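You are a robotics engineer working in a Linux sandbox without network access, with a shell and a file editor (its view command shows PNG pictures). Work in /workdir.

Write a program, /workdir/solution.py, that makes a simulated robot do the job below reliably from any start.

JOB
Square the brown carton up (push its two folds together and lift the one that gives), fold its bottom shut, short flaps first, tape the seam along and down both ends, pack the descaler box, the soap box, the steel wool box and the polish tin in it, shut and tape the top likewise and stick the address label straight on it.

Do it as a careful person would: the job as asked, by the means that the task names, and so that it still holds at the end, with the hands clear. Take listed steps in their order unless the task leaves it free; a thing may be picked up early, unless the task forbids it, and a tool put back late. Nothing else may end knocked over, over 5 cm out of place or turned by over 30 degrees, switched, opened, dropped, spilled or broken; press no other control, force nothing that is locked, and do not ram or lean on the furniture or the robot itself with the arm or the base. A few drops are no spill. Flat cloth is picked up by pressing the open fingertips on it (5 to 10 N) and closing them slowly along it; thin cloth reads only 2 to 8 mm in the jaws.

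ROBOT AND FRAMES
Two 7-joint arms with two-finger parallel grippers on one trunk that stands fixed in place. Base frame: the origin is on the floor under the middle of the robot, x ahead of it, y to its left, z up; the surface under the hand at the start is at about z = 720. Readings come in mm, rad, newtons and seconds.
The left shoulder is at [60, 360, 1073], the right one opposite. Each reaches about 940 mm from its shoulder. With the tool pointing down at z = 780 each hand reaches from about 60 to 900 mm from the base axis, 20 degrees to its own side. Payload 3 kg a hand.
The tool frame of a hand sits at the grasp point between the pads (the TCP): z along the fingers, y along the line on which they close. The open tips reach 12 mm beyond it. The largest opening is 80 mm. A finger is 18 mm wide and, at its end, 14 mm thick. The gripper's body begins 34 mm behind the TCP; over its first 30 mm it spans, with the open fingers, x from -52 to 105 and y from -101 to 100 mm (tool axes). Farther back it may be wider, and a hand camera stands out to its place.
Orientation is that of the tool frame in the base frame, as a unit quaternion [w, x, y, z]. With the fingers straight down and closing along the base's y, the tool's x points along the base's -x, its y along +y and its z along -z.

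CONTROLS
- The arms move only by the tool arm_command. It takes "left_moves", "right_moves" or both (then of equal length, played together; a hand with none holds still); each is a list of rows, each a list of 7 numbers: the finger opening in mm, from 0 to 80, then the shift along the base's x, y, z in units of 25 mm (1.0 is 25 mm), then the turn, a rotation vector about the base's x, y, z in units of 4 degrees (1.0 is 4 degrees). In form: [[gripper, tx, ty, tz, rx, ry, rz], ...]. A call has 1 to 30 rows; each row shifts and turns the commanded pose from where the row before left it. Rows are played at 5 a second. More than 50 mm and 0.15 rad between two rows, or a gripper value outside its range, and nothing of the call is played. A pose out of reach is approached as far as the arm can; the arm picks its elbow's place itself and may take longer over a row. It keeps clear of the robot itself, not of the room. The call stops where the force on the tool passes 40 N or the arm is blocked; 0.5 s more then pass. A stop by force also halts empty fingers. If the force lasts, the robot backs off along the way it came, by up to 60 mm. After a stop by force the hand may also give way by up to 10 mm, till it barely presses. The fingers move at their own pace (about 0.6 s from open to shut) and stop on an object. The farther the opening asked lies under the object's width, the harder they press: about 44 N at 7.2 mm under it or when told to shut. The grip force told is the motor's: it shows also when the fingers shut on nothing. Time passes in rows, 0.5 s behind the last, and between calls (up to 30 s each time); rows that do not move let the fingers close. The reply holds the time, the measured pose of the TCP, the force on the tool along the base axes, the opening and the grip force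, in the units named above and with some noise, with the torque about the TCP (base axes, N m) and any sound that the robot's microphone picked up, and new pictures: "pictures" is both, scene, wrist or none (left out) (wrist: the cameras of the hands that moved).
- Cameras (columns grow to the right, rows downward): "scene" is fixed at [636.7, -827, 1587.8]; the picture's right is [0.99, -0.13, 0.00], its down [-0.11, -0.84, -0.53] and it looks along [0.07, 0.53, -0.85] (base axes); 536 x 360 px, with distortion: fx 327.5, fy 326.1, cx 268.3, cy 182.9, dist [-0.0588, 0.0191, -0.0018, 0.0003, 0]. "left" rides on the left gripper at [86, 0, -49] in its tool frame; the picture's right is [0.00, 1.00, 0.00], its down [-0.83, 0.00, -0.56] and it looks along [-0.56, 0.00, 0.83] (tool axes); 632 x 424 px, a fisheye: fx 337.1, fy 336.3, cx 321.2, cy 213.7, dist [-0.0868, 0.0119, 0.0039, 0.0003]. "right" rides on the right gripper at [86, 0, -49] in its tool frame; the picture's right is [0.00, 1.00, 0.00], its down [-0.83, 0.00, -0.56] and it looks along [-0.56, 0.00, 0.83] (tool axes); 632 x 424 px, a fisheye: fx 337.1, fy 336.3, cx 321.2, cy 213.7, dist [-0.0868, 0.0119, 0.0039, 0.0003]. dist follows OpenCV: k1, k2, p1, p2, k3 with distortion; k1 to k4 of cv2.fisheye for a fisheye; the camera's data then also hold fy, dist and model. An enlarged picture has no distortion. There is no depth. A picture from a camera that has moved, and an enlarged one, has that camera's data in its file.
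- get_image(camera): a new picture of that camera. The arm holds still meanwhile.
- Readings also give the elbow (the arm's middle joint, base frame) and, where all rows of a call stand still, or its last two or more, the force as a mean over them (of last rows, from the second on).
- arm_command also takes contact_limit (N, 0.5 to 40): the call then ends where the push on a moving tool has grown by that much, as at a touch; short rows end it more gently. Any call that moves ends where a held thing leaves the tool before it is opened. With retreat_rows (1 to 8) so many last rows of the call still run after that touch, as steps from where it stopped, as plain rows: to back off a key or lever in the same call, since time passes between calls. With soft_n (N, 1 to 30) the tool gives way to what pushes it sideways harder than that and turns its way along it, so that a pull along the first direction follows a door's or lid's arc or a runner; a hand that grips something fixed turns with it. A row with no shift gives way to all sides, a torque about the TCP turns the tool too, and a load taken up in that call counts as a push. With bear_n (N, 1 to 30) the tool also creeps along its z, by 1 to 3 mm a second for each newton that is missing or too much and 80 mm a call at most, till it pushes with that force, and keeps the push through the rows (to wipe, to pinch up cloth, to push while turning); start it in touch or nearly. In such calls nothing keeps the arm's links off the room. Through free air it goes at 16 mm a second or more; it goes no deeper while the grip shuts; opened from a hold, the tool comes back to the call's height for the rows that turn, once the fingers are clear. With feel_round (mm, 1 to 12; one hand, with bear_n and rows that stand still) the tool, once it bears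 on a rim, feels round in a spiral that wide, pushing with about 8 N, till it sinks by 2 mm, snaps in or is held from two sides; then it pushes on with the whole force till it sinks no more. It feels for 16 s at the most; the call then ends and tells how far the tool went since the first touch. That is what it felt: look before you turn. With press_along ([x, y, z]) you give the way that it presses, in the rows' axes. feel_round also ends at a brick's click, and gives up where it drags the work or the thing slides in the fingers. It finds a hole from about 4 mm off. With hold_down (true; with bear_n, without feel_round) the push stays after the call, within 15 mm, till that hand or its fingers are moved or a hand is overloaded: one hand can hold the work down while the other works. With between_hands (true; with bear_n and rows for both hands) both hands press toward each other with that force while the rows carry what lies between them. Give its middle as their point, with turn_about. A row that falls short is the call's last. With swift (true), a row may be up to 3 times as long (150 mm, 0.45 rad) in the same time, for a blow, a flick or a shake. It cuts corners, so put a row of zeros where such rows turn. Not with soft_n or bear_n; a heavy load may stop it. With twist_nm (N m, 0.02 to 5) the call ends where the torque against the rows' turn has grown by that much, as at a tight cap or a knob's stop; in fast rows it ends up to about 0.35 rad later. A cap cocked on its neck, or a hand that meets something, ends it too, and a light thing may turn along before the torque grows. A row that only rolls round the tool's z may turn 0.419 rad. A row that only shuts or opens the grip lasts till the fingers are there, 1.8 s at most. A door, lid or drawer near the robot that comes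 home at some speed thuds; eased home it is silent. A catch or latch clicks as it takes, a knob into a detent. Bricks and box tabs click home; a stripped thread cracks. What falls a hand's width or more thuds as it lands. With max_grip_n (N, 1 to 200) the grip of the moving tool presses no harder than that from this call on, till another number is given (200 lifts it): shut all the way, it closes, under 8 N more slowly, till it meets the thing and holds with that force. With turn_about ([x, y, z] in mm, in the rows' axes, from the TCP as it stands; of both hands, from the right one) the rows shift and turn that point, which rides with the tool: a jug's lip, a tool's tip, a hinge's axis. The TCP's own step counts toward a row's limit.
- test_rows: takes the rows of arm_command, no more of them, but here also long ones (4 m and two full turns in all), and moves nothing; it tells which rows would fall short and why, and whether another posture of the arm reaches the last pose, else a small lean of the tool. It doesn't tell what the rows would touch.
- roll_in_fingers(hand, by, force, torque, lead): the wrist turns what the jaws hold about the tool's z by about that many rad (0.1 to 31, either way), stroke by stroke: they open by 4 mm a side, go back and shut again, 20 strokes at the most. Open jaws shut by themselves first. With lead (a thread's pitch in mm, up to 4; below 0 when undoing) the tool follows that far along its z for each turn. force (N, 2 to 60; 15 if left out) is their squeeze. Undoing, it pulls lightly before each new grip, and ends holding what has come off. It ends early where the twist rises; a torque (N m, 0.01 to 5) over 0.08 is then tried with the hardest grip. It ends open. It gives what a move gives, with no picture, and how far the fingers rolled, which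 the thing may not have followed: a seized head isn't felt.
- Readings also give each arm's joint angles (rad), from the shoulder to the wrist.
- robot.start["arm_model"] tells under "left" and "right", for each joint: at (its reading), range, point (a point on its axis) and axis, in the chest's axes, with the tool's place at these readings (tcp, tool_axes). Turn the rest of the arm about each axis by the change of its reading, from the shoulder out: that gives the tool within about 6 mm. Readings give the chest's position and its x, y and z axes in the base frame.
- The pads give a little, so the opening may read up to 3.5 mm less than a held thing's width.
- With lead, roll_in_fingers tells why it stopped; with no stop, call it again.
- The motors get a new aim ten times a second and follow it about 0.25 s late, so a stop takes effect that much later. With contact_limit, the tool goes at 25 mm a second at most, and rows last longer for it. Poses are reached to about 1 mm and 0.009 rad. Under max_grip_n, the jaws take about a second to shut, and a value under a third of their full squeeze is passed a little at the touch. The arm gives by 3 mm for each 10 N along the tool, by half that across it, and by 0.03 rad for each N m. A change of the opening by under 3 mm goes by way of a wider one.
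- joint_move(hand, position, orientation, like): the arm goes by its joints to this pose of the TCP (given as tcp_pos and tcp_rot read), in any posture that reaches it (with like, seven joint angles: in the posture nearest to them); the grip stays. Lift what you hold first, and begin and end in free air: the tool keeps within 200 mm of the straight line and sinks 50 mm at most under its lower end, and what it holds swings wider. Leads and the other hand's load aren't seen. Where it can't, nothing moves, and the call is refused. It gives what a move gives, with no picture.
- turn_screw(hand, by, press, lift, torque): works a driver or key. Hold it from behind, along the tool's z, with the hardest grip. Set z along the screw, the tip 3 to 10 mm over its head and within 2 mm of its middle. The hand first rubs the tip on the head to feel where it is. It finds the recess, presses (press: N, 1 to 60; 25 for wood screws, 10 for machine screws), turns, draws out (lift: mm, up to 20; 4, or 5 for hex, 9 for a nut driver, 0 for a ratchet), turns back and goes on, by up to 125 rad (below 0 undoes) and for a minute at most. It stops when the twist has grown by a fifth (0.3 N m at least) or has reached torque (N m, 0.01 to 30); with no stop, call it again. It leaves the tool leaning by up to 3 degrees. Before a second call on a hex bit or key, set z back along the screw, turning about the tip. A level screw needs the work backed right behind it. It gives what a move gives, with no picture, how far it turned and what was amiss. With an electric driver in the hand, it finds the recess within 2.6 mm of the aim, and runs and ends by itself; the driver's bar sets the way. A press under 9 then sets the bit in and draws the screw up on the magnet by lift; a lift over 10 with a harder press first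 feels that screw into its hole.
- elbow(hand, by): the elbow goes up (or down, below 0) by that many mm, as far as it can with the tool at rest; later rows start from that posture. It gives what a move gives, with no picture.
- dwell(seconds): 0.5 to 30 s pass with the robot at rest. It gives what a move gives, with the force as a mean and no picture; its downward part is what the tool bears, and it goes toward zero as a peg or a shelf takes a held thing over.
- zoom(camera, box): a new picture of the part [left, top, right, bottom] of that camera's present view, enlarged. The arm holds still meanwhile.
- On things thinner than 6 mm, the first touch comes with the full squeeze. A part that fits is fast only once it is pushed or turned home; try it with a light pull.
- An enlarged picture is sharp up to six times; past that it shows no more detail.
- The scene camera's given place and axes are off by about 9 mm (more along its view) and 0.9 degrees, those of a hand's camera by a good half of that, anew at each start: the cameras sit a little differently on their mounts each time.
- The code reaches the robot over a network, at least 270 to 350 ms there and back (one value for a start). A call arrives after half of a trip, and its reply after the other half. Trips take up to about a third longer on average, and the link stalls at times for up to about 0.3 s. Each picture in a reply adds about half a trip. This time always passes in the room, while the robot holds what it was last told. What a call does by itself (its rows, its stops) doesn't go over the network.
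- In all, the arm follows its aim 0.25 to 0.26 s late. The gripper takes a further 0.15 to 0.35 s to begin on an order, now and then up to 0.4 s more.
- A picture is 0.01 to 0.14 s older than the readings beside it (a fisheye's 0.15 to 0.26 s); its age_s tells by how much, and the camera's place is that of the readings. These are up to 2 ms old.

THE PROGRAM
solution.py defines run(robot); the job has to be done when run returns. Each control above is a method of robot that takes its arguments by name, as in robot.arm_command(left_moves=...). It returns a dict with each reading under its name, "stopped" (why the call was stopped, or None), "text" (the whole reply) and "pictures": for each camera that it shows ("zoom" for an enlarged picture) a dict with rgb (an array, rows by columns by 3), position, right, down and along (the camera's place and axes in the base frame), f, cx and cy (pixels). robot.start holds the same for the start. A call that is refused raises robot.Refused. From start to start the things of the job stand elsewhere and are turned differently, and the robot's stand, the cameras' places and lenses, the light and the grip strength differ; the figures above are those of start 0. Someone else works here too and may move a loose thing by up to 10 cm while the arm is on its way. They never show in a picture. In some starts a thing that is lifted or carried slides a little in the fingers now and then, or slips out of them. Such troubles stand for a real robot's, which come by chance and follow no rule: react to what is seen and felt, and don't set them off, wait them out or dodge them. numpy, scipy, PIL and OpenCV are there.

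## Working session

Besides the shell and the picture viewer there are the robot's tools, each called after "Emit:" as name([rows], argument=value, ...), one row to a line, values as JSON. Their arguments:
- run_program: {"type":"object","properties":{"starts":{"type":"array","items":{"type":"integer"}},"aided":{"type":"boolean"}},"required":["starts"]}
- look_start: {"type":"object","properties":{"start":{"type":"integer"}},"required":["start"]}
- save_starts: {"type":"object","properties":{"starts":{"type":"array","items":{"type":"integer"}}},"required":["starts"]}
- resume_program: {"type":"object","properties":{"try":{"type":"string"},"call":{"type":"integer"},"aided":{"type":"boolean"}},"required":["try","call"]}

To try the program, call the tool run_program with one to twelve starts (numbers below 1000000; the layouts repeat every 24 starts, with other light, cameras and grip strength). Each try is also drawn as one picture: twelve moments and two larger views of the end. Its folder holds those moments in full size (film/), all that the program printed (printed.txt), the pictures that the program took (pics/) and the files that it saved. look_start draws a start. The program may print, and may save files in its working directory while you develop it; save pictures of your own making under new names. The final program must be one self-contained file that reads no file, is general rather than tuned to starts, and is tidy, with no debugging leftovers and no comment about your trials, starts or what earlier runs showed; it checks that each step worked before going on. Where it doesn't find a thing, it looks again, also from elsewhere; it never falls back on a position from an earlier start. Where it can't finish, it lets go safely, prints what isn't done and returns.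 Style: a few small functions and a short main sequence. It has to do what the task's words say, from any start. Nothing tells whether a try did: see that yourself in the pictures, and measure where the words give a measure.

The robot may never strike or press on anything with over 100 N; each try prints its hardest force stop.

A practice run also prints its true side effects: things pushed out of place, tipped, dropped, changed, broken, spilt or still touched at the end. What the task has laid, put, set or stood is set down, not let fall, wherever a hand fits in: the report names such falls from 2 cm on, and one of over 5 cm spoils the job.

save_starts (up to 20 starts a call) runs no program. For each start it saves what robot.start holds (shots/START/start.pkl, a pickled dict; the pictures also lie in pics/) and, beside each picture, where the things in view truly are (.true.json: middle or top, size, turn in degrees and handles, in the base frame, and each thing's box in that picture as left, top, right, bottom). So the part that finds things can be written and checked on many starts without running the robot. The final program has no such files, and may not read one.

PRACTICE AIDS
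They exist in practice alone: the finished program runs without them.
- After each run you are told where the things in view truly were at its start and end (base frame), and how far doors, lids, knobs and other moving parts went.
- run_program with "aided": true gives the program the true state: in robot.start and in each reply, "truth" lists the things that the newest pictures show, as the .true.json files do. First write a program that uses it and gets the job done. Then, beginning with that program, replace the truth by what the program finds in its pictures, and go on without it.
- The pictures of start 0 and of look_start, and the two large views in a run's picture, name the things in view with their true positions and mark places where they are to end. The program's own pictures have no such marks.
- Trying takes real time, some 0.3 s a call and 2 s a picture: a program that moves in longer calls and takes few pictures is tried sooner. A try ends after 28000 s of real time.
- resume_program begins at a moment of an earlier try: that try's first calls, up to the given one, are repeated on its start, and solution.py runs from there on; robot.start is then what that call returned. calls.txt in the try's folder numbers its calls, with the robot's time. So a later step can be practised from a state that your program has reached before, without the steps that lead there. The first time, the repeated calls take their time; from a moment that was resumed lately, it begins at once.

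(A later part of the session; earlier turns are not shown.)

```bash
cd /workdir && cat src/e_square* src/f_flaps*
```

```text
# ---------------------------------------------------------------- looking round

def overhead(x, y, z=1100, heading=0, tilt=15):
    """A pose from which the camera looks down past the fingers."""
    return vec(x, y, z), rot(Z, heading) @ rot(Y, tilt) @ DOWN


def seek(hand, what, lines, guess, reach, turn, least, poses):
    """Looks for a thing from one pose after another, and farther afield each time, till it shows clearly."""
    for pose in poses:
        view = hand.look(*pose)
        for more in (0, 1):
            found = fit([view], lines, guess, reach + 100 * more, turn + 30 * more)
            if found.score >= least:
                return found
    raise Failed(f'{what} was not found')


def calibrate_cameras(left, right):
    """Takes pictures of the table from several sides to learn how the hands' cameras sit."""
    stops = [(overhead(640, 60), overhead(640, -350)), (overhead(600, 200, 1030, 0, 0), overhead(620, -600)),
             (overhead(700, 130, 1050, -90, 0), overhead(700, -420, 1050, 90, 0)),
             (overhead(660, 60, 1000, 0, 0), overhead(640, -420, 1000, 0, 0)),
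             (overhead(680, 100, 1050, 90, 0), overhead(700, -330, 1050, -90, 0))]
    play({hand: [(np.maximum(hand.aim[0], (-np.inf, -np.inf, 1020)), None, 80)] for hand in (left, right)})
    pictures = []
    for at_left, at_right in stops:
        play({left: [(*at_left, 80)], right: [(*at_right, 80)]}, tail=2, pictures='wrist')
        pictures.append(left.readings['pictures'])
    for hand in (left, right):
        hand.mount = calibrate([taken[hand.name] for taken in pictures])


def find_gun(right, guess, reach, turn):
    poses = [overhead(620 + dx, guess.origin[1] + 60 + dy, 1080) for dx, dy in ((0, 0), (-50, -60), (40, 130))]
    with contextlib.suppress(Failed):
        return seek(right, 'the tape gun', TAPE_GUN, guess, reach, turn, 0.5, poses[:2])
    return seek(right, 'the tape gun', TAPE_GUN, guess, 140, 150, 0.5, poses[::-1])


def find_label(hand, guess, reach, turn):
    poses = [overhead(guess.origin[0] - 200 + dx, guess.origin[1] + 60 * hand.side + dy, 1020, -15 * hand.side, 0)
             for dx, dy in ((0, 0), (-40, -50), (-40, 50))]
    return seek(hand, 'the address label', LABEL, guess, reach, turn, 0.5, poses)


class Room:
    """Where the carton and the things round it were last seen."""

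    def __init__(self, left, right):
        self.gun = find_gun(right, Place(725, -690, 8), 110, 30)
        self.carton, self.rise = find_flat(right, Place(710, -290, 0), 120, 32)
        poses = [overhead(640, 60), overhead(600, 160)]
        self.basket = seek(left, 'the basket', BASKET, Place(800, 280, 0), 110, 6, 0.4, poses)
        self.basket_edge = min(self.basket(x, -144, 0)[1] for x in (-249, 249))
        self.board, self.goods = None, {}
        self.find_goods(left, GOODS)
        middle = np.mean([good.origin for good in self.goods.values()], 0)
        self.board = seek(left, 'the board', BOARD, Place(*middle[:2], 0), 40, 90, 0.4, poses)
        self.board_edge = min(self.board(x, y, 0)[1] for x in (-110, 110) for y in (-85, 85))
        self.label = find_label(left, Place(880, 20, 0, LABEL_HEIGHT), 120, 35)
        park(left)

    def floor(self, point):
        """The height of the board or the table under a point."""
        return BOARD_TOP if not self.board or (np.abs(self.board.local(point)[:2]) < (110, 85)).all() else TABLE

    def workplace(self, height):
        """Where both hands can work on the standing carton; for packing, it leaves the hand room beside the goods."""
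        boxes = [good.origin[1] - 205 for name, good in self.goods.items() if name != TIN and height == UPRIGHT]
        return Place(635, min(-310, self.board_edge - 110, *boxes), 0, height)

    def find_good(self, view, name):
        """Looks for a good by its colour, then fits its shape."""
        spot = spot_good(view, name, Place(0, 0, 0, BOARD_TOP), (520, 850), (self.carton.origin[1] + 95, self.basket_edge - 5))
        if spot is None:
            return None
        good = fit([view], good_lines(GOODS[name][0]), Place(*spot[:2], 0, self.floor(spot)), 45, 90 * (name != TIN))
        return Place(*good.origin[:2], good.yaw * (name != TIN), good.origin[2]) if good.score > 0.4 else None

    def find_goods(self, hand, names):
        missing = set(names)
        for x, y in ((600, 0), (560, -80), (640, -40), (580, -160)):
            view = hand.look(*overhead(x, y, 1040))
            found = {name: self.find_good(view, name) for name in missing}
            self.goods.update({name: good for name, good in found.items() if good})
            missing = {name for name in missing if not found[name]}
            if not missing:
                return
        raise Failed(f'the {min(missing)} was not found')


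def park(left):
    left.move(vec(480, 260, 1080), DOWN)


# ---------------------------------------------------------------- squaring the carton up

def find_flat(right, guess, reach, turn, rises=(2,)):
    """The carton that is not yet square, and the angle at which its short walls rise."""
    for dx, dy in ((0, 0), (40, -70), (-40, 70)):
        view = right.look(*overhead(620 + dx, guess.origin[1] - 85 + dy))
        for more in (0, 1):
            found = {rise: fit([view], flat_carton(rise), guess, reach + 100 * more, turn + 30 * more) for rise in rises}
            rise = max(found, key=lambda angle: found[angle].score)
            if found[rise].score > 0.38:
                return found[rise], rise
    raise Failed('the flat carton was not found')


def draw_near(right, room):
    """Slides the flat carton to the table's edge, between the board and the tape gun.

    Drawn off its middle, it turns on the way."""
    least, most = room.gun(34, 8, 0)[1] + 369, room.board_edge - 145
    spare = min(10, (most - least) / 2)
    goal = Place(609, np.clip(-250, least + spare, most - spare), 0)
    for _ in range(10):
        carton = room.carton
        way = goal(0, -170, 0) - carton(0, -170, 0)
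        if (np.abs(way[:2]) < (6, 8)).all() and abs(carton.yaw) < 4.5:
            return
        ways = {y: goal(0, y, 0) - carton(0, y, 0) for y in range(-240, 71, 5)}
        y = min(ways, key=lambda y: abs(carton.yaw - (y + 85) * ways[y][0] / 815)) if abs(carton.yaw) > 3 else -85
        right.move(carton(0, y, 70 + 170 * sin(room.rise)), carton.axes @ CAMERA_LEFT, 70)
        right.move(carton(0, y, 32), step=15)
        right.move(bear_n=8, tail=6)
        right.move(right.aim[0] + 1.06 * ways[y] + 2.5 * unit(ways[y]), CAMERA_LEFT, step=12, bear_n=8)
        right.shift(70 * Z)
        guess = Place(*(0.2 * carton.origin + 0.8 * goal.origin)[:2], carton.yaw / 3)
        room.carton, room.rise = find_flat(right, guess, 25 + 0.6 * np.linalg.norm(way), 8 + abs(carton.yaw), {2, room.rise})
    raise Failed('the flat carton does not slide to the edge')


def push_folds(left, right, carton):
    """Pushes the two folds together and lifts the right one as it gives."""
    lean = np.interp(carton.origin[1], (-380, -320), (15, 0))
    inward = carton.axes[:, 1]
    for height, options in ((125, {}), (12, {'tail': 2}), (0, {'step': 3, 'tail': 1, 'contact_limit': 6})):
        play({left: [(carton(0, 135, 14.5 + 13 * sin(lean) + height), carton.axes @ rot(Y, -lean) @ CAMERA_LEFT, 0)],
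              right: [(carton(0, -314, 16.5 + height), carton.axes @ CAMERA_LEFT, 0)]}, **options)
    left.shift(-16 * inward)
    right.touch(30 * inward, 10)
    for _ in range(5):
        force = -right.read('contact_force') @ inward
        if force > 33:
            break
        more = inward * min((35 - force) / 2.3, 7)
        play({left: [(left.aim[0] - more, None, 0)], right: [(right.aim[0] + more, None, 0)]}, step=2, tail=3)
    start = right.aim[0]

    def fold(angle, slack):
        return start + inward * (170 * (1 - cos(angle)) - slack) + Z * 170 * (sin(angle) - 0.035), None, 0
    right.follow([fold(a, 0) for a in np.arange(2.5, 8, 0.5)], tail=2)
    right.follow([fold(a, np.interp(a, (8, 12, 40), (0, 14, 20))) for a in np.r_[9:14, 14:49:2]], tail=3)
    right.wait(8)
    right.follow([fold(a, np.interp(a, (20, 48), (36, 20))) for a in range(46, 15, -3)])
    play({hand: [(hand.aim[0] + inward * 9 * hand.side, None, 0), (vec(*hand.aim[0][:2], 950), None, 0)]
          for hand in (left, right)})
    park(left)


def roll_square(right, carton, rise):
    """Pinches a short flap and turns its wall well past upright, so that the carton stays square."""
    def pinch(angle, shift=(0, 0), depth=17, gap=0):
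        outward = rot(X, -angle) @ -Y
        return carton(*(vec(depth - 137 + shift[0], shift[1] - 121, 2.5) + 50 * outward)), carton.axes @ tool(X, outward), gap

    position, axes, _ = pinch(rise, depth=-18)
    axes = rot(Y, 6) @ axes
    right.move(vec(560, position[1] - 60, 1000), DOWN, 16)
    right.jump(position + 150 * Z, axes, [-1.85, 0.7, 1.05, 2.91, 2.36, 1.22, 0.77])
    right.move(position, axes, tail=2)
    right.move(*pinch(rise, gap=16), step=12)
    if not right.grip(1.5, 5):
        raise Stopped('the flap was not caught')
    right.follow([pinch(a, (0, np.interp(a, (20, 90), (0, -50)))) for a in np.linspace(rise, 133, 26)])
    right.wait(16)
    right.follow([pinch(a, (0, -50)) for a in np.linspace(133, 89, 10)])
    right.move(*pinch(89, (45, -80)), step=15)
    right.release(25)
    right.follow([(right.aim[0] + offset, None, 25) for offset in (vec(-45, 0, 0), vec(-60, 0, 60))])
    return Place(*carton(45, -80, 0)[:2], carton.yaw)


def make_square(left, right, room):
    """Opens the carton if it is still flat, and rolls it square if it has opened."""
    if room.rise is None:
        room.carton, room.rise = find_flat(right, room.carton, 60, 8, (2, 12, 22, 37, 52, 67, 82))
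    if room.rise < 30:
        draw_near(right, room)
    carton, rise, room.rise = room.carton, room.rise, None
    if rise < 10:
        push_folds(left, right, carton)
        carton, rise = find_flat(right, Place(*carton(0, -25, 0)[:2], carton.yaw), 30, 6, range(2, 33, 5))
    room.carton = roll_square(right, carton, rise) if rise > 10 else carton
    return rise > 10


def find_lying(left, guess):
    poses = [overhead(x, guess.origin[1] + dy, 1100, -90, -10) for x, dy in ((600, 330), (540, 280), (640, 400))]
    carton = seek(left, 'the squared carton', lying_carton(0), guess, 15, 6, 0.3, poses)
    park(left)
    return carton


def stand_up(left, right, room):
    """Takes the lying carton by its upper long flap and stands it on its top flaps."""
    carton, goal = find_lying(left, room.carton), room.workplace(BOTTOM_UP)
    fingers = rot(Z, 30) @ carton.axes[:, 0]
    grasp, axes = carton(-123, 0, 175), tool(fingers, np.cross(Z, fingers))
    right.jump(grasp - 60 * fingers, axes, [-0.6, 0.3, 0.1, 2.7, 2.1, 1.5, -1.5])
    right.move(gap=40, tail=1)
    right.move(grasp, axes, step=15)
    if not right.grip(1.5, 5):
        raise Stopped('the flap was not caught')
    start, end = grasp + vec(10, 0, 50), goal(8, 85, 1003 - BOTTOM_UP)
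    right.follow([(start + (end - start) * t + Z * 60 * sin(180 * t), rot(Z, 90 * t) @ rot(Y, 90 * t) @ rot(Z, -carton.yaw * t) @ axes, 0)
                  for t in np.linspace(0, 1, 22)], tail=2)
    right.touch(-40 * Z)
    right.release(30)
    right.shift(120 * Z)
    room.carton = goal
    return True


def square_up(left, right, room):
    attempt('the carton does not open', make_square, left, right, room, tries=4)
    attempt('the carton was not stood up', stand_up, left, right, room)


# ---------------------------------------------------------------- the flaps

def find_open(right, guess, angles, side=1):
    """The standing carton and the angles of its flaps, given roughly how they stand; the camera is on one side of it."""
    for dx, dy in ((0, 0), (-40, -40), (30, 30)):
        view = right.look(*overhead(*guess(dx, dy, 255), guess.yaw - 90 * side, 8 if right.load else 20))
        for more in (0, 1):
            box, found = fit([view], skewed(open_carton(angles), guess), guess, 25 + 100 * more, 8 + 25 * more), dict(angles)
            for flap in (FAR, NEAR):
                tried = np.arange(-15, 115, 1.5)
                pose = np.array([[*box.origin[:2], box.yaw, box.origin[2]]])
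                found[flap] = tried[np.argmax([match([view], skewed(flap_lines(flap, a), box), pose, count=80)[0] for a in tried])]
            box = fit([view], skewed(open_carton(found), box), box, 5, 2)
            if box.score > 0.3:
                return box, found
    raise Failed('the carton was not found')


def draw_in(right, room, box, angles):
    """Draws the open carton by its right flap to where both hands can work on it."""
    goal = room.workplace(box.origin[2])
    for _ in range(3):
        if box.near(goal, 20, 6) and box.origin[1] > min(-335, goal.origin[1] - 8):
            return box, angles
        right.move(box(0, -86.5, 125), box.axes @ DOWN, 36)
        if not right.touch(-50 * Z) and right.grip(1.5, 5):
            right.move(goal(0, -86.5, 75), DOWN, step=8, tail=2)
        right.release(36)
        right.shift(80 * Z)
        box, angles = find_open(right, goal, angles)
    raise Failed('the carton does not come to its place')


def arc(radius, angle):
    return vec(radius * sin(angle), radius * cos(angle))


def fold_short(right, box, flap, start):
    """Draws a short flap in by its edge with the shut fingers; it springs back half of the way."""
    def tip(inward, height):
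        return box(flap[0] * (121.5 - inward), -26.5, height + 12), box.axes @ CAMERA_LEFT, 0

    def edge(angle):
        inward, height = arc(85, angle) if angle <= 90 else arc(71, angle) + vec(14, 0)
        return tip(inward, height + np.interp(angle - start, (10, 35, 80), (-2.5, 0, 1.75)))
    right.move(*tip(*arc(85, start) + vec(0, 14)))
    right.touch(-18 * Z)
    right.follow([edge(a) for a in np.linspace(start, 108, 21)], tail=2, brushing=True)
    right.follow([edge(a) for a in np.linspace(100, 45, 7)] + [(edge(45)[0] + 25 * Z, None, 0)], brushing=True)


def crease_short(right, box, flap):
    """Squeezes a short flap against the inside of its wall, after which it stays level."""
    def inner(inward, height, gap=80):
        return box(flap[0] * (121.5 - inward + gap / 2), -26.5, height + 12), box.axes @ CAMERA_LEFT, gap

    def face(angle):
        return inner(*(arc(76, angle) - vec(14, 0) if angle <= 90 else arc(62, angle)) + vec(0, 1.75))
    right.move(*inner(45, 85), tail=2)
    right.follow([face(a) for a in np.linspace(50, 133, 12)], tail=1, brushing=True)
    right.follow([inner(45, -40.5, gap) for gap in (72, 64, 56, 50)], tail=2, brushing=True)
    right.follow([inner(gap - 1.75, -40.5, gap) for gap in (46, 40, 34, 28, 22)], tail=1, brushing=True)
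    right.wait(5)
    right.follow([inner(gap - 1.75, -40.5, gap) for gap in (27, 34, 40, 47)] + [inner(45, -40.5, gap) for gap in (58, 69, 80)],
                 tail=1, brushing=True)
    right.follow([face(a) for a in np.linspace(133, 80, 6)] + [inner(60, 100)], brushing=True)


def level_short(right, box, angles, flap, least=88):
    """Works on a short flap till it stays folded in by the least angle."""
    for _ in range(5):
        if angles[flap] >= least:
            return box, angles
        if angles[flap] < 35:
            fold_short(right, box, flap, angles[flap])
        else:
            crease_short(right, box, flap)
        box, angles = find_open(right, box, {**angles, flap: 57 if angles[flap] < 35 else 94})
    raise Failed('a short flap does not stay down')


def on_long(box, hand, x, angle, off=0):
    """The pose in which a hand's shut fingers lie on the outside of the long flap on its side."""
    radius, tilt = (78, 50) if hand.side > 0 else (72, 45)
    inward = -hand.side * Y
    fingers, camera = inward * sin(tilt) - Z * cos(tilt), hand.side * (inward * cos(tilt) + Z * sin(tilt))
    up, out = inward * sin(angle) + Z * cos(angle), Z * sin(angle) - inward * cos(angle)
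    corner = 9 if angle + tilt < 90 else -9
    point = vec(x, 0, 3.5) - 86.5 * inward + (radius - 9 + corner) * up + (1.75 + off) * out
    return box(*(point - 12 * fingers - corner * hand.side * camera)), box.axes @ tool(fingers, camera), 0


def left_beside(left, box, x):
    position, axes, _ = on_long(box, left, x, 0, 60)
    left.move(gap=0)
    left.jump(position + vec(0, 100, 120), axes, [0.48, 0.75, 0.32, 1.46, 1.08, 0.57, 1.4])


def right_beside(right, box, x):
    position, axes, _ = on_long(box, right, x, 0, 60)
    right.move(box(x, -170, 200), box.axes @ DOWN, 0)
    right.follow([(position + 70 * Z, axes, 0), (position, axes, 0)])


def fold_long(box, places):
    """Folds long flaps down; places tells for each hand where along the seam it does so."""
    play({hand: [on_long(box, hand, x, 0, off) for off in (60, 25)] for hand, x in places.items()})
    play({hand: [on_long(box, hand, x, a) for a in range(-10, 91, 5)] for hand, x in places.items()}, tail=2, brushing=True)


def press_at(left, box, x, y, force=16):
    """Moves the left hand's fingers to a spot on the shut flaps and presses there."""
    left.shift(22 * Z, tail=1, brushing=True)
    left.move(box(x, y, 42), step=25, brushing=True)
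    left.touch(-25 * Z)
    left.bear(force, tail=6)


def lift_off(left):
    left.follow([(left.aim[0] + offset, None, 0) for offset in (vec(0, 0, 30), vec(0, 200, 150))], brushing=True)


def take_over(left, right, box):
    """Leaves both long flaps to the left hand, which presses on the seam."""
    right.bear(14, tail=6)
    press_at(left, box, -30, 3)
    right.follow([(right.aim[0] + offset, None, 0) for offset in (vec(0, -10, 30), vec(0, -130, 110))])


def shut_bottom(left, right, room):
    box, angles = draw_in(right, room, *find_open(right, room.carton, UNFOLDED))
    for flap in (FAR, NEAR, FAR):
        box, angles = level_short(right, box, angles, flap)
    room.carton = box = draw_in(right, room, box, angles)[0]
    right_beside(right, box, 15)
    left_beside(left, box, -15)
    fold_long(box, {left: -15, right: 15})
    take_over(left, right, box)


def shut_top(left, right, room):
    """The goods keep the far flap from being creased, so the right hand holds it till a long flap lies on it."""
    box, angles = draw_in(right, room, *find_open(right, room.carton, UNFOLDED))
    box, angles = level_short(right, box, angles, NEAR)
    box, angles = level_short(right, box, angles, FAR, 35)
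    room.carton = box = draw_in(right, room, box, angles)[0]
    left_beside(left, box, -45)
    axes = box.axes @ rot(X, 20) @ CAMERA_LEFT
    path = [box(135.5 - 58 * sin(a), -13, 58 * cos(a) + 4.75) - 12 * axes[:, 2] for a in range(45, 96, 7)]
    right.follow([(position, axes, 0) for position in [path[0] + 60 * Z] + path], tail=2, brushing=True)
    fold_long(box, {left: -45})
    left.bear(12, tail=6)
    right.follow([(right.aim[0] + offset, None, 0) for offset in (vec(0, -12, 40), vec(30, -42, 140))])
    right_beside(right, box, 40)
    fold_long(box, {right: 40})
    take_over(left, right, box)
```

```bash
cd /workdir && cat src/g_tape* src/h_pack*
```

```text
# ---------------------------------------------------------------- the tape

GUN_GRIP, ROLLER = vec(-43, -17, 28), vec(141.5, -50.5, 29)


class Gun:
    """The tape gun in a hand; its head may droop in the fingers."""

    def __init__(self, hand, box):
        self.hand, self.box, self.droop = hand, box, 0
        self.depth = 56 if box.origin[2] == BOTTOM_UP else 45
        self.as_taken = self.handle_depths()

    def handle_depths(self):
        """How far the handle is from the camera, near its end and near the fingers, judged by its width."""
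        view, axes = self.hand.look(), self.hand.pose()[1]
        blue = tinted(cv2.medianBlur(view.rgb, 7), (185, 250), (0.2, 1), 0.02)
        middle, rows = int(view.centre[0]), np.r_[5:15, 240:290:5]
        a, b = (view.rays(np.c_[middle + side * (1 + blue[rows, middle::side].argmin(1)), rows]) @ axes for side in (-1, 1))
        return np.median((20 / (b[:, 1] / b[:, 2] - a[:, 1] / a[:, 2])).reshape(2, -1), 1)

    def check_hold(self):
        end, front = self.as_taken - self.handle_depths()
        droop = np.degrees(front / 55) - 0.5
        if not -2.5 < droop < 8 or (droop < 3 and end < -3):
            raise Stopped('the tape gun has slid in the fingers')
        self.droop = max(droop, 0)

    def pose(self, x, z, slope):
        """The hand's pose with the roller at a point in the plane of the seam and the handle at a slope."""
        axes = self.box.axes @ rot(Y, slope) @ rot(X, 90)
        return self.box(x, 0, z) + axes @ (GUN_GRIP - ROLLER), axes @ rot(Y, -self.droop) @ DOWN, 0

    def follow(self, path, **options):
        self.hand.follow([self.pose(*at) for at in path], **options)

    def roller(self):
        position, axes = self.hand.pose()
        return self.box.local(position - axes @ DOWN.T @ rot(Y, self.droop) @ (GUN_GRIP - ROLLER))


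def take_gun(right, room):
    """Takes the gun by the front of its handle and lifts it gently, since its head is heavy."""
    place = find_gun(right, room.gun, 20, 10)
    right.move(place(*GUN_GRIP) + 50 * Z, place.axes @ DOWN, 56, tail=1)
    if right.touch(-50 * Z, 6) or not right.grip(19, 25):
        raise Stopped('the tape gun was not caught')
    gun = Gun(right, room.carton)
    right.shift(15 * Z, step=5)
    right.follow([(right.aim[0] + vec(-5, 5, 30), None, 0), (vec(620, room.carton.origin[1] - 300, 940), None, 0)], step=18)
    return gun


def return_gun(right, room):
    right.move(room.gun(*GUN_GRIP) + 150 * Z, room.gun.axes @ DOWN, step=25)
    right.shift(-100 * Z, step=25, tail=1)
    right.touch(-60 * Z)
    right.release(56)
    right.shift(200 * Z)


def tape_far_end(gun):
    """Sets the tape on the far wall and rolls it up and over the edge."""
    hand, along = gun.hand, gun.box.axes[:, 0]
    position, axes, _ = gun.pose(170, 50, 50)
    hand.move(position + vec(-60, -180, 0), axes, step=25)
    gun.follow([(170, 50, 50), (165, 0, 65)], tail=2)
    gun.check_hold()
    gun.follow([(150, -gun.depth, 85)], tail=2)
    hand.touch(-25 * along)
    hand.bear(5, -along, tail=3)
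    hand.bear(5, -along, Z * (-2 - gun.roller()[2]), step=6)
    radius = gun.roller()[0] - 121.25
    gun.follow([(121 + radius * cos(a), 3 + 14 * sin(a), 85 - a / 6) for a in range(15, 91, 15)] + [(108, 17, 68)], tail=2)
    hand.bear(8, tail=4)


def tape_near_end(gun):
    """Rolls the tape over the near edge and down the wall, and cuts it."""
    hand, along = gun.hand, gun.box.axes[:, 0]
    x, _, z = gun.roller()
    gun.follow([(x, z, slope) for slope in range(64, 39, -4)], tail=1)
    hand.bear(6, tail=6)
    z = gun.roller()[2]
    gun.follow([(-121 - 13 * sin(a), z - 14 + 13 * cos(a), 40 - a / 6) for a in range(0, 91, 15)] + [(-134, z - 22, 25)], tail=2)
    hand.bear(5, along, tail=6)
    hand.bear(5, along, Z * (-gun.depth - gun.roller()[2]), step=6)
    x = gun.roller()[0]
    gun.follow([(x, -gun.depth, slope) for slope in range(28, 53, 3)], tail=2)
    gun.follow([(x - 30, 8 - gun.depth, 55), (-170, 60, 50)])


def run_gun(left, gun):
    """Tells whether tape was heard to come off the roll all the way, and to be cut only at the end."""
    hand = gun.hand
    hand.heard = ''
    tape_far_end(gun)
    if hand.heard.split('snap')[-1].count('rip') < 2:
        return False
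    press_at(left, gun.box, -30, 76)
    hand.heard = ''
    hand.bear(8, offset=gun.box.axes[:, 0] * (-109 - gun.roller()[0]), step=8)
    if hand.heard.count('rip') < 3 or 'snap' in hand.heard:
        return False
    tape_near_end(gun)
    return 'snap' in hand.heard


def find_shut(right, guess):
    poses = [overhead(*guess(dx, dy, 240), guess.yaw - 90, 20) for dx, dy in ((0, 0), (-40, -40), (30, 30))]
    return seek(right, 'the shut carton', skewed(SHUT_CARTON, guess), guess, 20, 8, 0.3, poses)


def shows_tape(view, box):
    """The tape's colour is deeper than the card's; it must show on both sides of the seam from end to end."""
    def depth(y):
        colours = view.colours(patch(box, (-105, 105), (y - 2, y + 2), 7))
        return np.median(1 - colours.min(-1) / (colours.max(-1) + 1), 0)
    return np.mean(np.minimum(depth(-12), depth(12)) > np.median(depth(-55)) + 0.12) > 0.9


def lay_tape(left, right, room):
    """Lays one strip with the gun, which goes back to its place whatever comes of it."""
    gun, laid = take_gun(right, room), False
    with contextlib.suppress(Stopped):
        laid = run_gun(left, gun)
    position, axes, _ = gun.pose(-100, 80, 50)
    try:
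        right.shift(Z * max(65 - gun.roller()[2], 0), step=20)
        right.move(position - 150 * Y, axes, step=30, tail=1)
        right.aim = right.pose()
        if not right.load:
            raise Stopped('the tape gun has slipped out of the fingers')
        return_gun(right, room)
    except Stopped:
        right.back_off()
    room.carton = find_shut(right, room.carton)
    return laid and shows_tape(right.view, room.carton)


def gun_is_back(left, right, room):
    if find_gun(right, room.gun, 20, 10).near(room.gun, 30, 20):
        return True
    take_gun(right, room)
    return_gun(right, room)
    return False


def tape_seam(left, right, room):
    """Tapes the seam that the left hand holds, and sees that the flaps then stay shut by themselves."""
    attempt('the tape does not take', lay_tape, left, right, room, tries=4)
    lift_off(left)
    attempt('the tape gun is not back in its place', gun_is_back, left, right, room)
    room.carton = find_shut(right, room.carton)


# ---------------------------------------------------------------- turning the carton over

def pinch_leg(left, right, room):
    """Pinches the right top flap from the near end, while the left hand keeps the carton from sliding."""
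    box = room.carton
    axes, grasp = box.axes @ tool(X, Z), box(-107, -86.5, 744 - BOTTOM_UP)
    way = [vec(560, -680, 950), vec(460, -600, 850), grasp + vec(-60, -20, 26), grasp - 40 * box.axes[:, 0]]
    right.move(vec(620, -680, 1000), DOWN, 32)
    press_at(left, box, -30, 0, 20)
    right.jump(way[0], axes, [-1.8, 1.0, 0.9, 2.7, 2.3, 1.16, -0.63])
    right.follow([(position, axes, 32) for position in way[1:]], tail=2)
    right.move(grasp, step=6, tail=1)
    right.grip(1.5, 5)
    lift_off(left)
    if not right.load:
        right.release(32)
        right.follow([(position, axes, 32) for position in way[::-1]], brushing=True)
        right.go_home(vec(600, -680, 1050))
        room.carton = find_shut(right, box)
    return right.load


def turn_over(left, right, room):
    """Rolls the carton over onto its taped bottom."""
    attempt('a top flap was not caught', pinch_leg, left, right, room)
    left.go_home(vec(480, 260, 1080))
    box, (start, axes) = room.carton, right.aim
    room.carton = room.workplace(UPRIGHT)
    start, end = start + 30 * Z, room.carton(-134, 92, 907 - UPRIGHT)
    right.follow([(start + (end - start) * t + Z * 40 * sin(180 * t), rot(Z, -box.yaw * t) @ rot(box.axes[:, 0], 180 * t) @ axes, 0)
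                  for t in np.linspace(0, 1, 29)], tail=2)
    right.touch(-40 * Z)
    right.release(16)
    right.shift(-34 * X, step=8)
    start = right.aim[0]
    right.follow([(start + vec(0, -175, 15) * t, rot(X, 180 - 180 * t) @ tool(X, Z), 16) for t in np.linspace(0, 1, 7)]
                 + [(vec(465, -620, 900), None, 16), (vec(560, -680, 950), None, 16)])
    right.go_home(vec(600, -680, 1050))
    room.carton = find_open(right, room.carton, UNFOLDED)[0]


# ---------------------------------------------------------------- packing

# For each good: where the fingertips hold it (along it, over its foot), the tool's pitch, and the fingers' place and axes
# in the carton. The near end stays empty, because the near flap is creased into it.
PACKING = {TIN: (0, 19, -13, vec(1, -45, -94.5), rot(Y, 8) @ rot(X, -13) @ CAMERA_LEFT),
           STEEL_WOOL: (7, 25, 0, vec(19, 26.5, -92), CAMERA_RIGHT),
           SOAP: (10, 16, 0, vec(2, 26.5, -94.5), rot(Y, 3) @ CAMERA_RIGHT),
           DESCALER: (5, 30, 0, vec(2, 26.5, -62.5), CAMERA_RIGHT)}


def block(xs, ys, zs):
    return np.array(list(itertools.product(np.linspace(*xs, 5), np.linspace(*ys, 11), zs)))


def hand_shape(gap):
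    """Points on the fingertips, the fingers' links, the hand's body and its camera, in the tool's frame."""
    half = np.vstack([block((-9, 9), (gap / 2, gap / 2 + 14), [12]), block((-9, 9), (gap / 2, gap / 2 + 37), [-28]),
                      block((-22, 22), (0, 101), [-34, -108]), block((70, 105), (0, 45), [-50, -88]),
                      block((-52, -28), (0, 30), [-50, -88])])
    return np.vstack([half, half * (1, -1, 1)])


def obstacles(room, but):
    """The things on the table as (place, half length, half width, top)."""
    feeder = Place(*room.label(14, 0, 0)[:2], room.label.yaw)
    return [(room.basket, 250, 145, BASKET_TOP), (feeder, 72, 60, LABEL_HEIGHT + 1), (room.carton, 128, 90, UPRIGHT + 90)] + [
        (good, GOODS[name][0][0] / 2, GOODS[name][0][1] / 2, good.origin[2] + GOODS[name][0][2])
        for name, good in room.goods.items() if name != but]


def clearance(points, things):
    return min(np.c_[np.abs(place.local(points)[:, :2]) - (length, width), points[:, 2] - top].max(1).min()
               for place, length, width, top in things)


class Hold:
    """A way to hold a good: turned about the upright, rolled about its length and pitched about the closing line."""

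    def __init__(self, hand, name, turn, height, roll, pitch):
        offset, best_height, best_pitch = PACKING[name][:3]
        self.hand, self.turn, self.height, self.gap = hand, turn, height, GOODS[name][0][1] + 14
        self.axes = rot(Z, turn) @ rot(X, roll) @ rot(Y, best_pitch + pitch) @ DOWN
        self.tip, self.shape = rot(Z, turn) @ vec(-offset, 0, height), hand_shape(self.gap)
        self.fits_in = hand.side < 0 and np.hypot(roll, pitch) < 9 and height >= best_height
        self.cost = 100 * (not self.fits_in) + abs(roll) * height / 12 + abs(pitch) / 2 + abs(height - best_height) / 3 + abs(turn) / 60

    def pose(self, good):
        axes = good.axes @ self.axes
        return good(*self.tip) - 12 * axes[:, 2], axes

    def free(self, good, things):
        position, axes = self.pose(good)
        if abs(wrap(good.yaw + self.turn)) > 115 or not self.hand.reaches(position, axes):
            return False
        points = position + self.shape @ axes.T
        return points[:, 2].min() > good.origin[2] + 0.5 and clearance(points, things) > 2.5


def holds(left, right, name):
    """The ways to hold a good, the best first."""
    length, width, height = GOODS[name][0]
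    turns = range(-90, 91, 30) if length == width else (0, 180)
    ways = itertools.product((right, left), [name], turns, {16, PACKING[name][1], height - 14},
                             (0, -6, 6, -12, 12, -18, 18), (0, -6, 6, -15, 15, -25, 25))
    return sorted((Hold(*way) for way in ways), key=lambda hold: hold.cost)


def free_spot(room, name, hold, direct):
    """The nearest place to which a good can be brought in one hold and from which it can be packed in another."""
    good, things, (length, width, _) = room.goods[name], obstacles(room, name), GOODS[name][0]
    foot = block((-length / 2 - 6, length / 2 + 6), (-width / 2 - 6, width / 2 + 6), [0])
    spots = [Place(x, y, good.yaw + turn, room.floor(vec(x, y, 0)))
             for x in range(575, 780, 12) for y in range(-200, 120, 12) for turn in (0, -30, 30, -60, 60)]
    for spot in sorted(spots, key=lambda spot: np.linalg.norm(spot.origin - good.origin) + abs(spot.yaw - good.yaw)):
        points = spot.origin + foot @ spot.axes.T
        if clearance(points, things) < 4 or len({room.floor(point) for point in points}) > 1 or not hold.free(spot, things):
            continue
        nearby = [Place(*(spot.origin[:2] + off), spot.yaw, spot.origin[2]) for off in vec((6, 6), (-6, -6))]
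        if all(any(way.free(place, things) for way in direct) for place in nearby):
            return spot


def plan_pick(left, right, room, name):
    """How to hold a good, and where to put it first if it cannot go into the carton in that hold."""
    ways, things = holds(left, right, name), obstacles(room, name)
    free = [hold for hold in ways if hold.free(room.goods[name], things)]
    if free and free[0].fits_in:
        return free[0], None
    for hold in free[:12]:
        spot = free_spot(room, name, hold, [way for way in ways if way.fits_in and way.cost < 6])
        if spot:
            return hold, spot
    raise Failed(f'there is no room to take hold of the {name}')


def pick(room, name, hold):
    """Takes a good, provided that a close look shows it still in its place."""
    hand, good = hold.hand, room.goods[name]
    position, axes = hold.pose(good)
    hand.move(vec(*position[:2] - 0.05 * (position[:2] - (60, 360 * hand.side)), 1000), axes, 80)
    seen = room.find_good(hand.look(position + 115 * Z), name)
    if seen:
        room.goods[name] = seen = Place(*seen.origin[:2], good.yaw + wrap(seen.yaw - good.yaw, 180), seen.origin[2])
    if seen and seen.near(good, 14, 12):
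        position, axes = hold.pose(seen)
        hand.move(position + 50 * Z, axes, hold.gap, tail=2)
        if hand.touch(-50 * Z, 5, 5) or not hand.grip(25, hold.gap - 3, 30):
            hand.release(hold.gap)
        hand.shift(70 * Z, step=20)
    return hand.load


def put_down(hold, spot):
    hand, (position, axes) = hold.hand, hold.pose(spot)
    hand.follow([(position + Z * height, axes, 0) for height in (75, 35)], step=20)
    hand.touch(-43 * Z, 3)
    hand.release(hold.gap)
    hand.shift(80 * Z, step=20)


def inside(box, x, y, z, axes, gap):
    """The pose with the fingertips at a point in the carton."""
    return box(x, y, z) - 12 * box.axes @ axes[:, 2], box.axes @ axes, gap


def look_in(right, room, name):
    """Finds the carton anew, and tells where a good shows in it; None if it does not."""
    _, y, floor = PACKING[name][3]
    for side in (-np.sign(y), np.sign(y)):
        room.carton = box = find_open(right, room.carton, UNFOLDED, side)[0]
        spot = spot_good(right.view, name, Place(*box.origin[:2], box.yaw, UPRIGHT + floor), (-115, 115), (-80, 80))
        if spot is not None:
            return box.local(spot)


def lower_in(right, room, name, hold):
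    """Lowers the held good into the carton and lets it go, unless it meets something on the way."""
    (x, y, floor), axes = PACKING[name][3:]
    room.carton = box = find_open(right, room.carton, UNFOLDED, -np.sign(y))[0]
    way = [(min(x, 8), 0.6 * y, hold.height + 104), (min(x, 8), 0.6 * y, hold.height + 70), (min(x, 8), y, 55),
           (min(x, 8), y, 15), (x, y, -10)]
    right.move(*inside(box, *way[0], axes, 0), tail=2)
    right.follow([inside(box, *at, axes, 0) for at in way[1:] + [(x, y, floor + hold.height - 8)]], step=6, contact_limit=4)
    tips = box.local(right.aim[0])[2] - 12
    if tips < floor + hold.height + 14:
        right.release(right.read('opening') + 9)
    right.follow([inside(box, *at, axes, None) for at in way[::-1] if at[2] > tips] + [inside(box, 0, 0, 230, axes, None)],
                 step=20, brushing=True)
    return not right.load


def push_to_far_end(left, right, room):
    """The hand is too wide to reach the carton's end, so the fingers push the steel wool box there as they open."""
    def tip(x, z, lean, gap):
        return inside(room.carton, x, 26.5, z, rot(Y, lean) @ CAMERA_RIGHT, gap)
    spot = look_in(right, room, STEEL_WOOL)
    if spot is None or spot[0] > 76:
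        return spot is not None
    x = np.clip(spot[0] - 49, -32, 4)
    lean = np.interp(x, (-32, -8), (17, 0))
    right.follow([tip(4, 130, 0, 0), tip(4, 10, 0, 0), tip(x, -36, lean, 0)], step=20, tail=3, max_grip_n=200)
    if not right.move(*tip(x, -66, lean, 0), step=5, contact_limit=3):
        right.follow([tip(12, -66, 0, 0)] + [tip(12, -66, 0, gap) for gap in range(8, 73, 8)], step=4, tail=3, brushing=True)
    right.follow([tip(4, -36, 0, 40), tip(4, 130, 0, 40), tip(0, 230, 0, 40)], step=20, brushing=True)
    return False


def relay(left, right, room, name, hold, spot):
    """Brings a good to a better place on the table."""
    if hold.hand is left:
        right.move(vec(560, -400, 1080), DOWN)
    try:
        if pick(room, name, hold):
            put_down(hold, spot)
            room.goods[name] = spot
    except Stopped:
        hold.hand.withdraw()
    hold.hand.rise(1000)
    park(left)


def carry_in(right, room, name, hold):
    """Brings the held good into the carton, or back to its place if it does not go in."""
    right.rise(990, step=30)
    if not any(lower_in(right, room, name, hold) for _ in range(2)):
        position, axes = hold.pose(room.goods[name])
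        right.move(position + 240 * Z, axes)
        put_down(hold, room.goods[name])


def pack(left, right, room, name):
    """Packs one good, by way of a better place on the table if the right hand cannot take it straight."""
    hold, spot = plan_pick(left, right, room, name)
    if spot:
        relay(left, right, room, name, hold, spot)
        if room.goods[name] is spot:
            return False
    elif pick(room, name, hold):
        carry_in(right, room, name, hold)
    right.rise(1000)
    if look_in(right, room, name) is not None:
        return True
    room.find_goods(right, room.goods)
    return False


def pack_goods(left, right, room):
    for name in PACKING:
        room.carton = draw_in(right, room, room.carton, UNFOLDED)[0]
        attempt(f'the {name} was not packed', pack, left, right, room, name, tries=7)
        if name == STEEL_WOOL:
            attempt(f'the {name} does not slide to the far end', push_to_far_end, left, right, room, tries=5)
        del room.goods[name]
```

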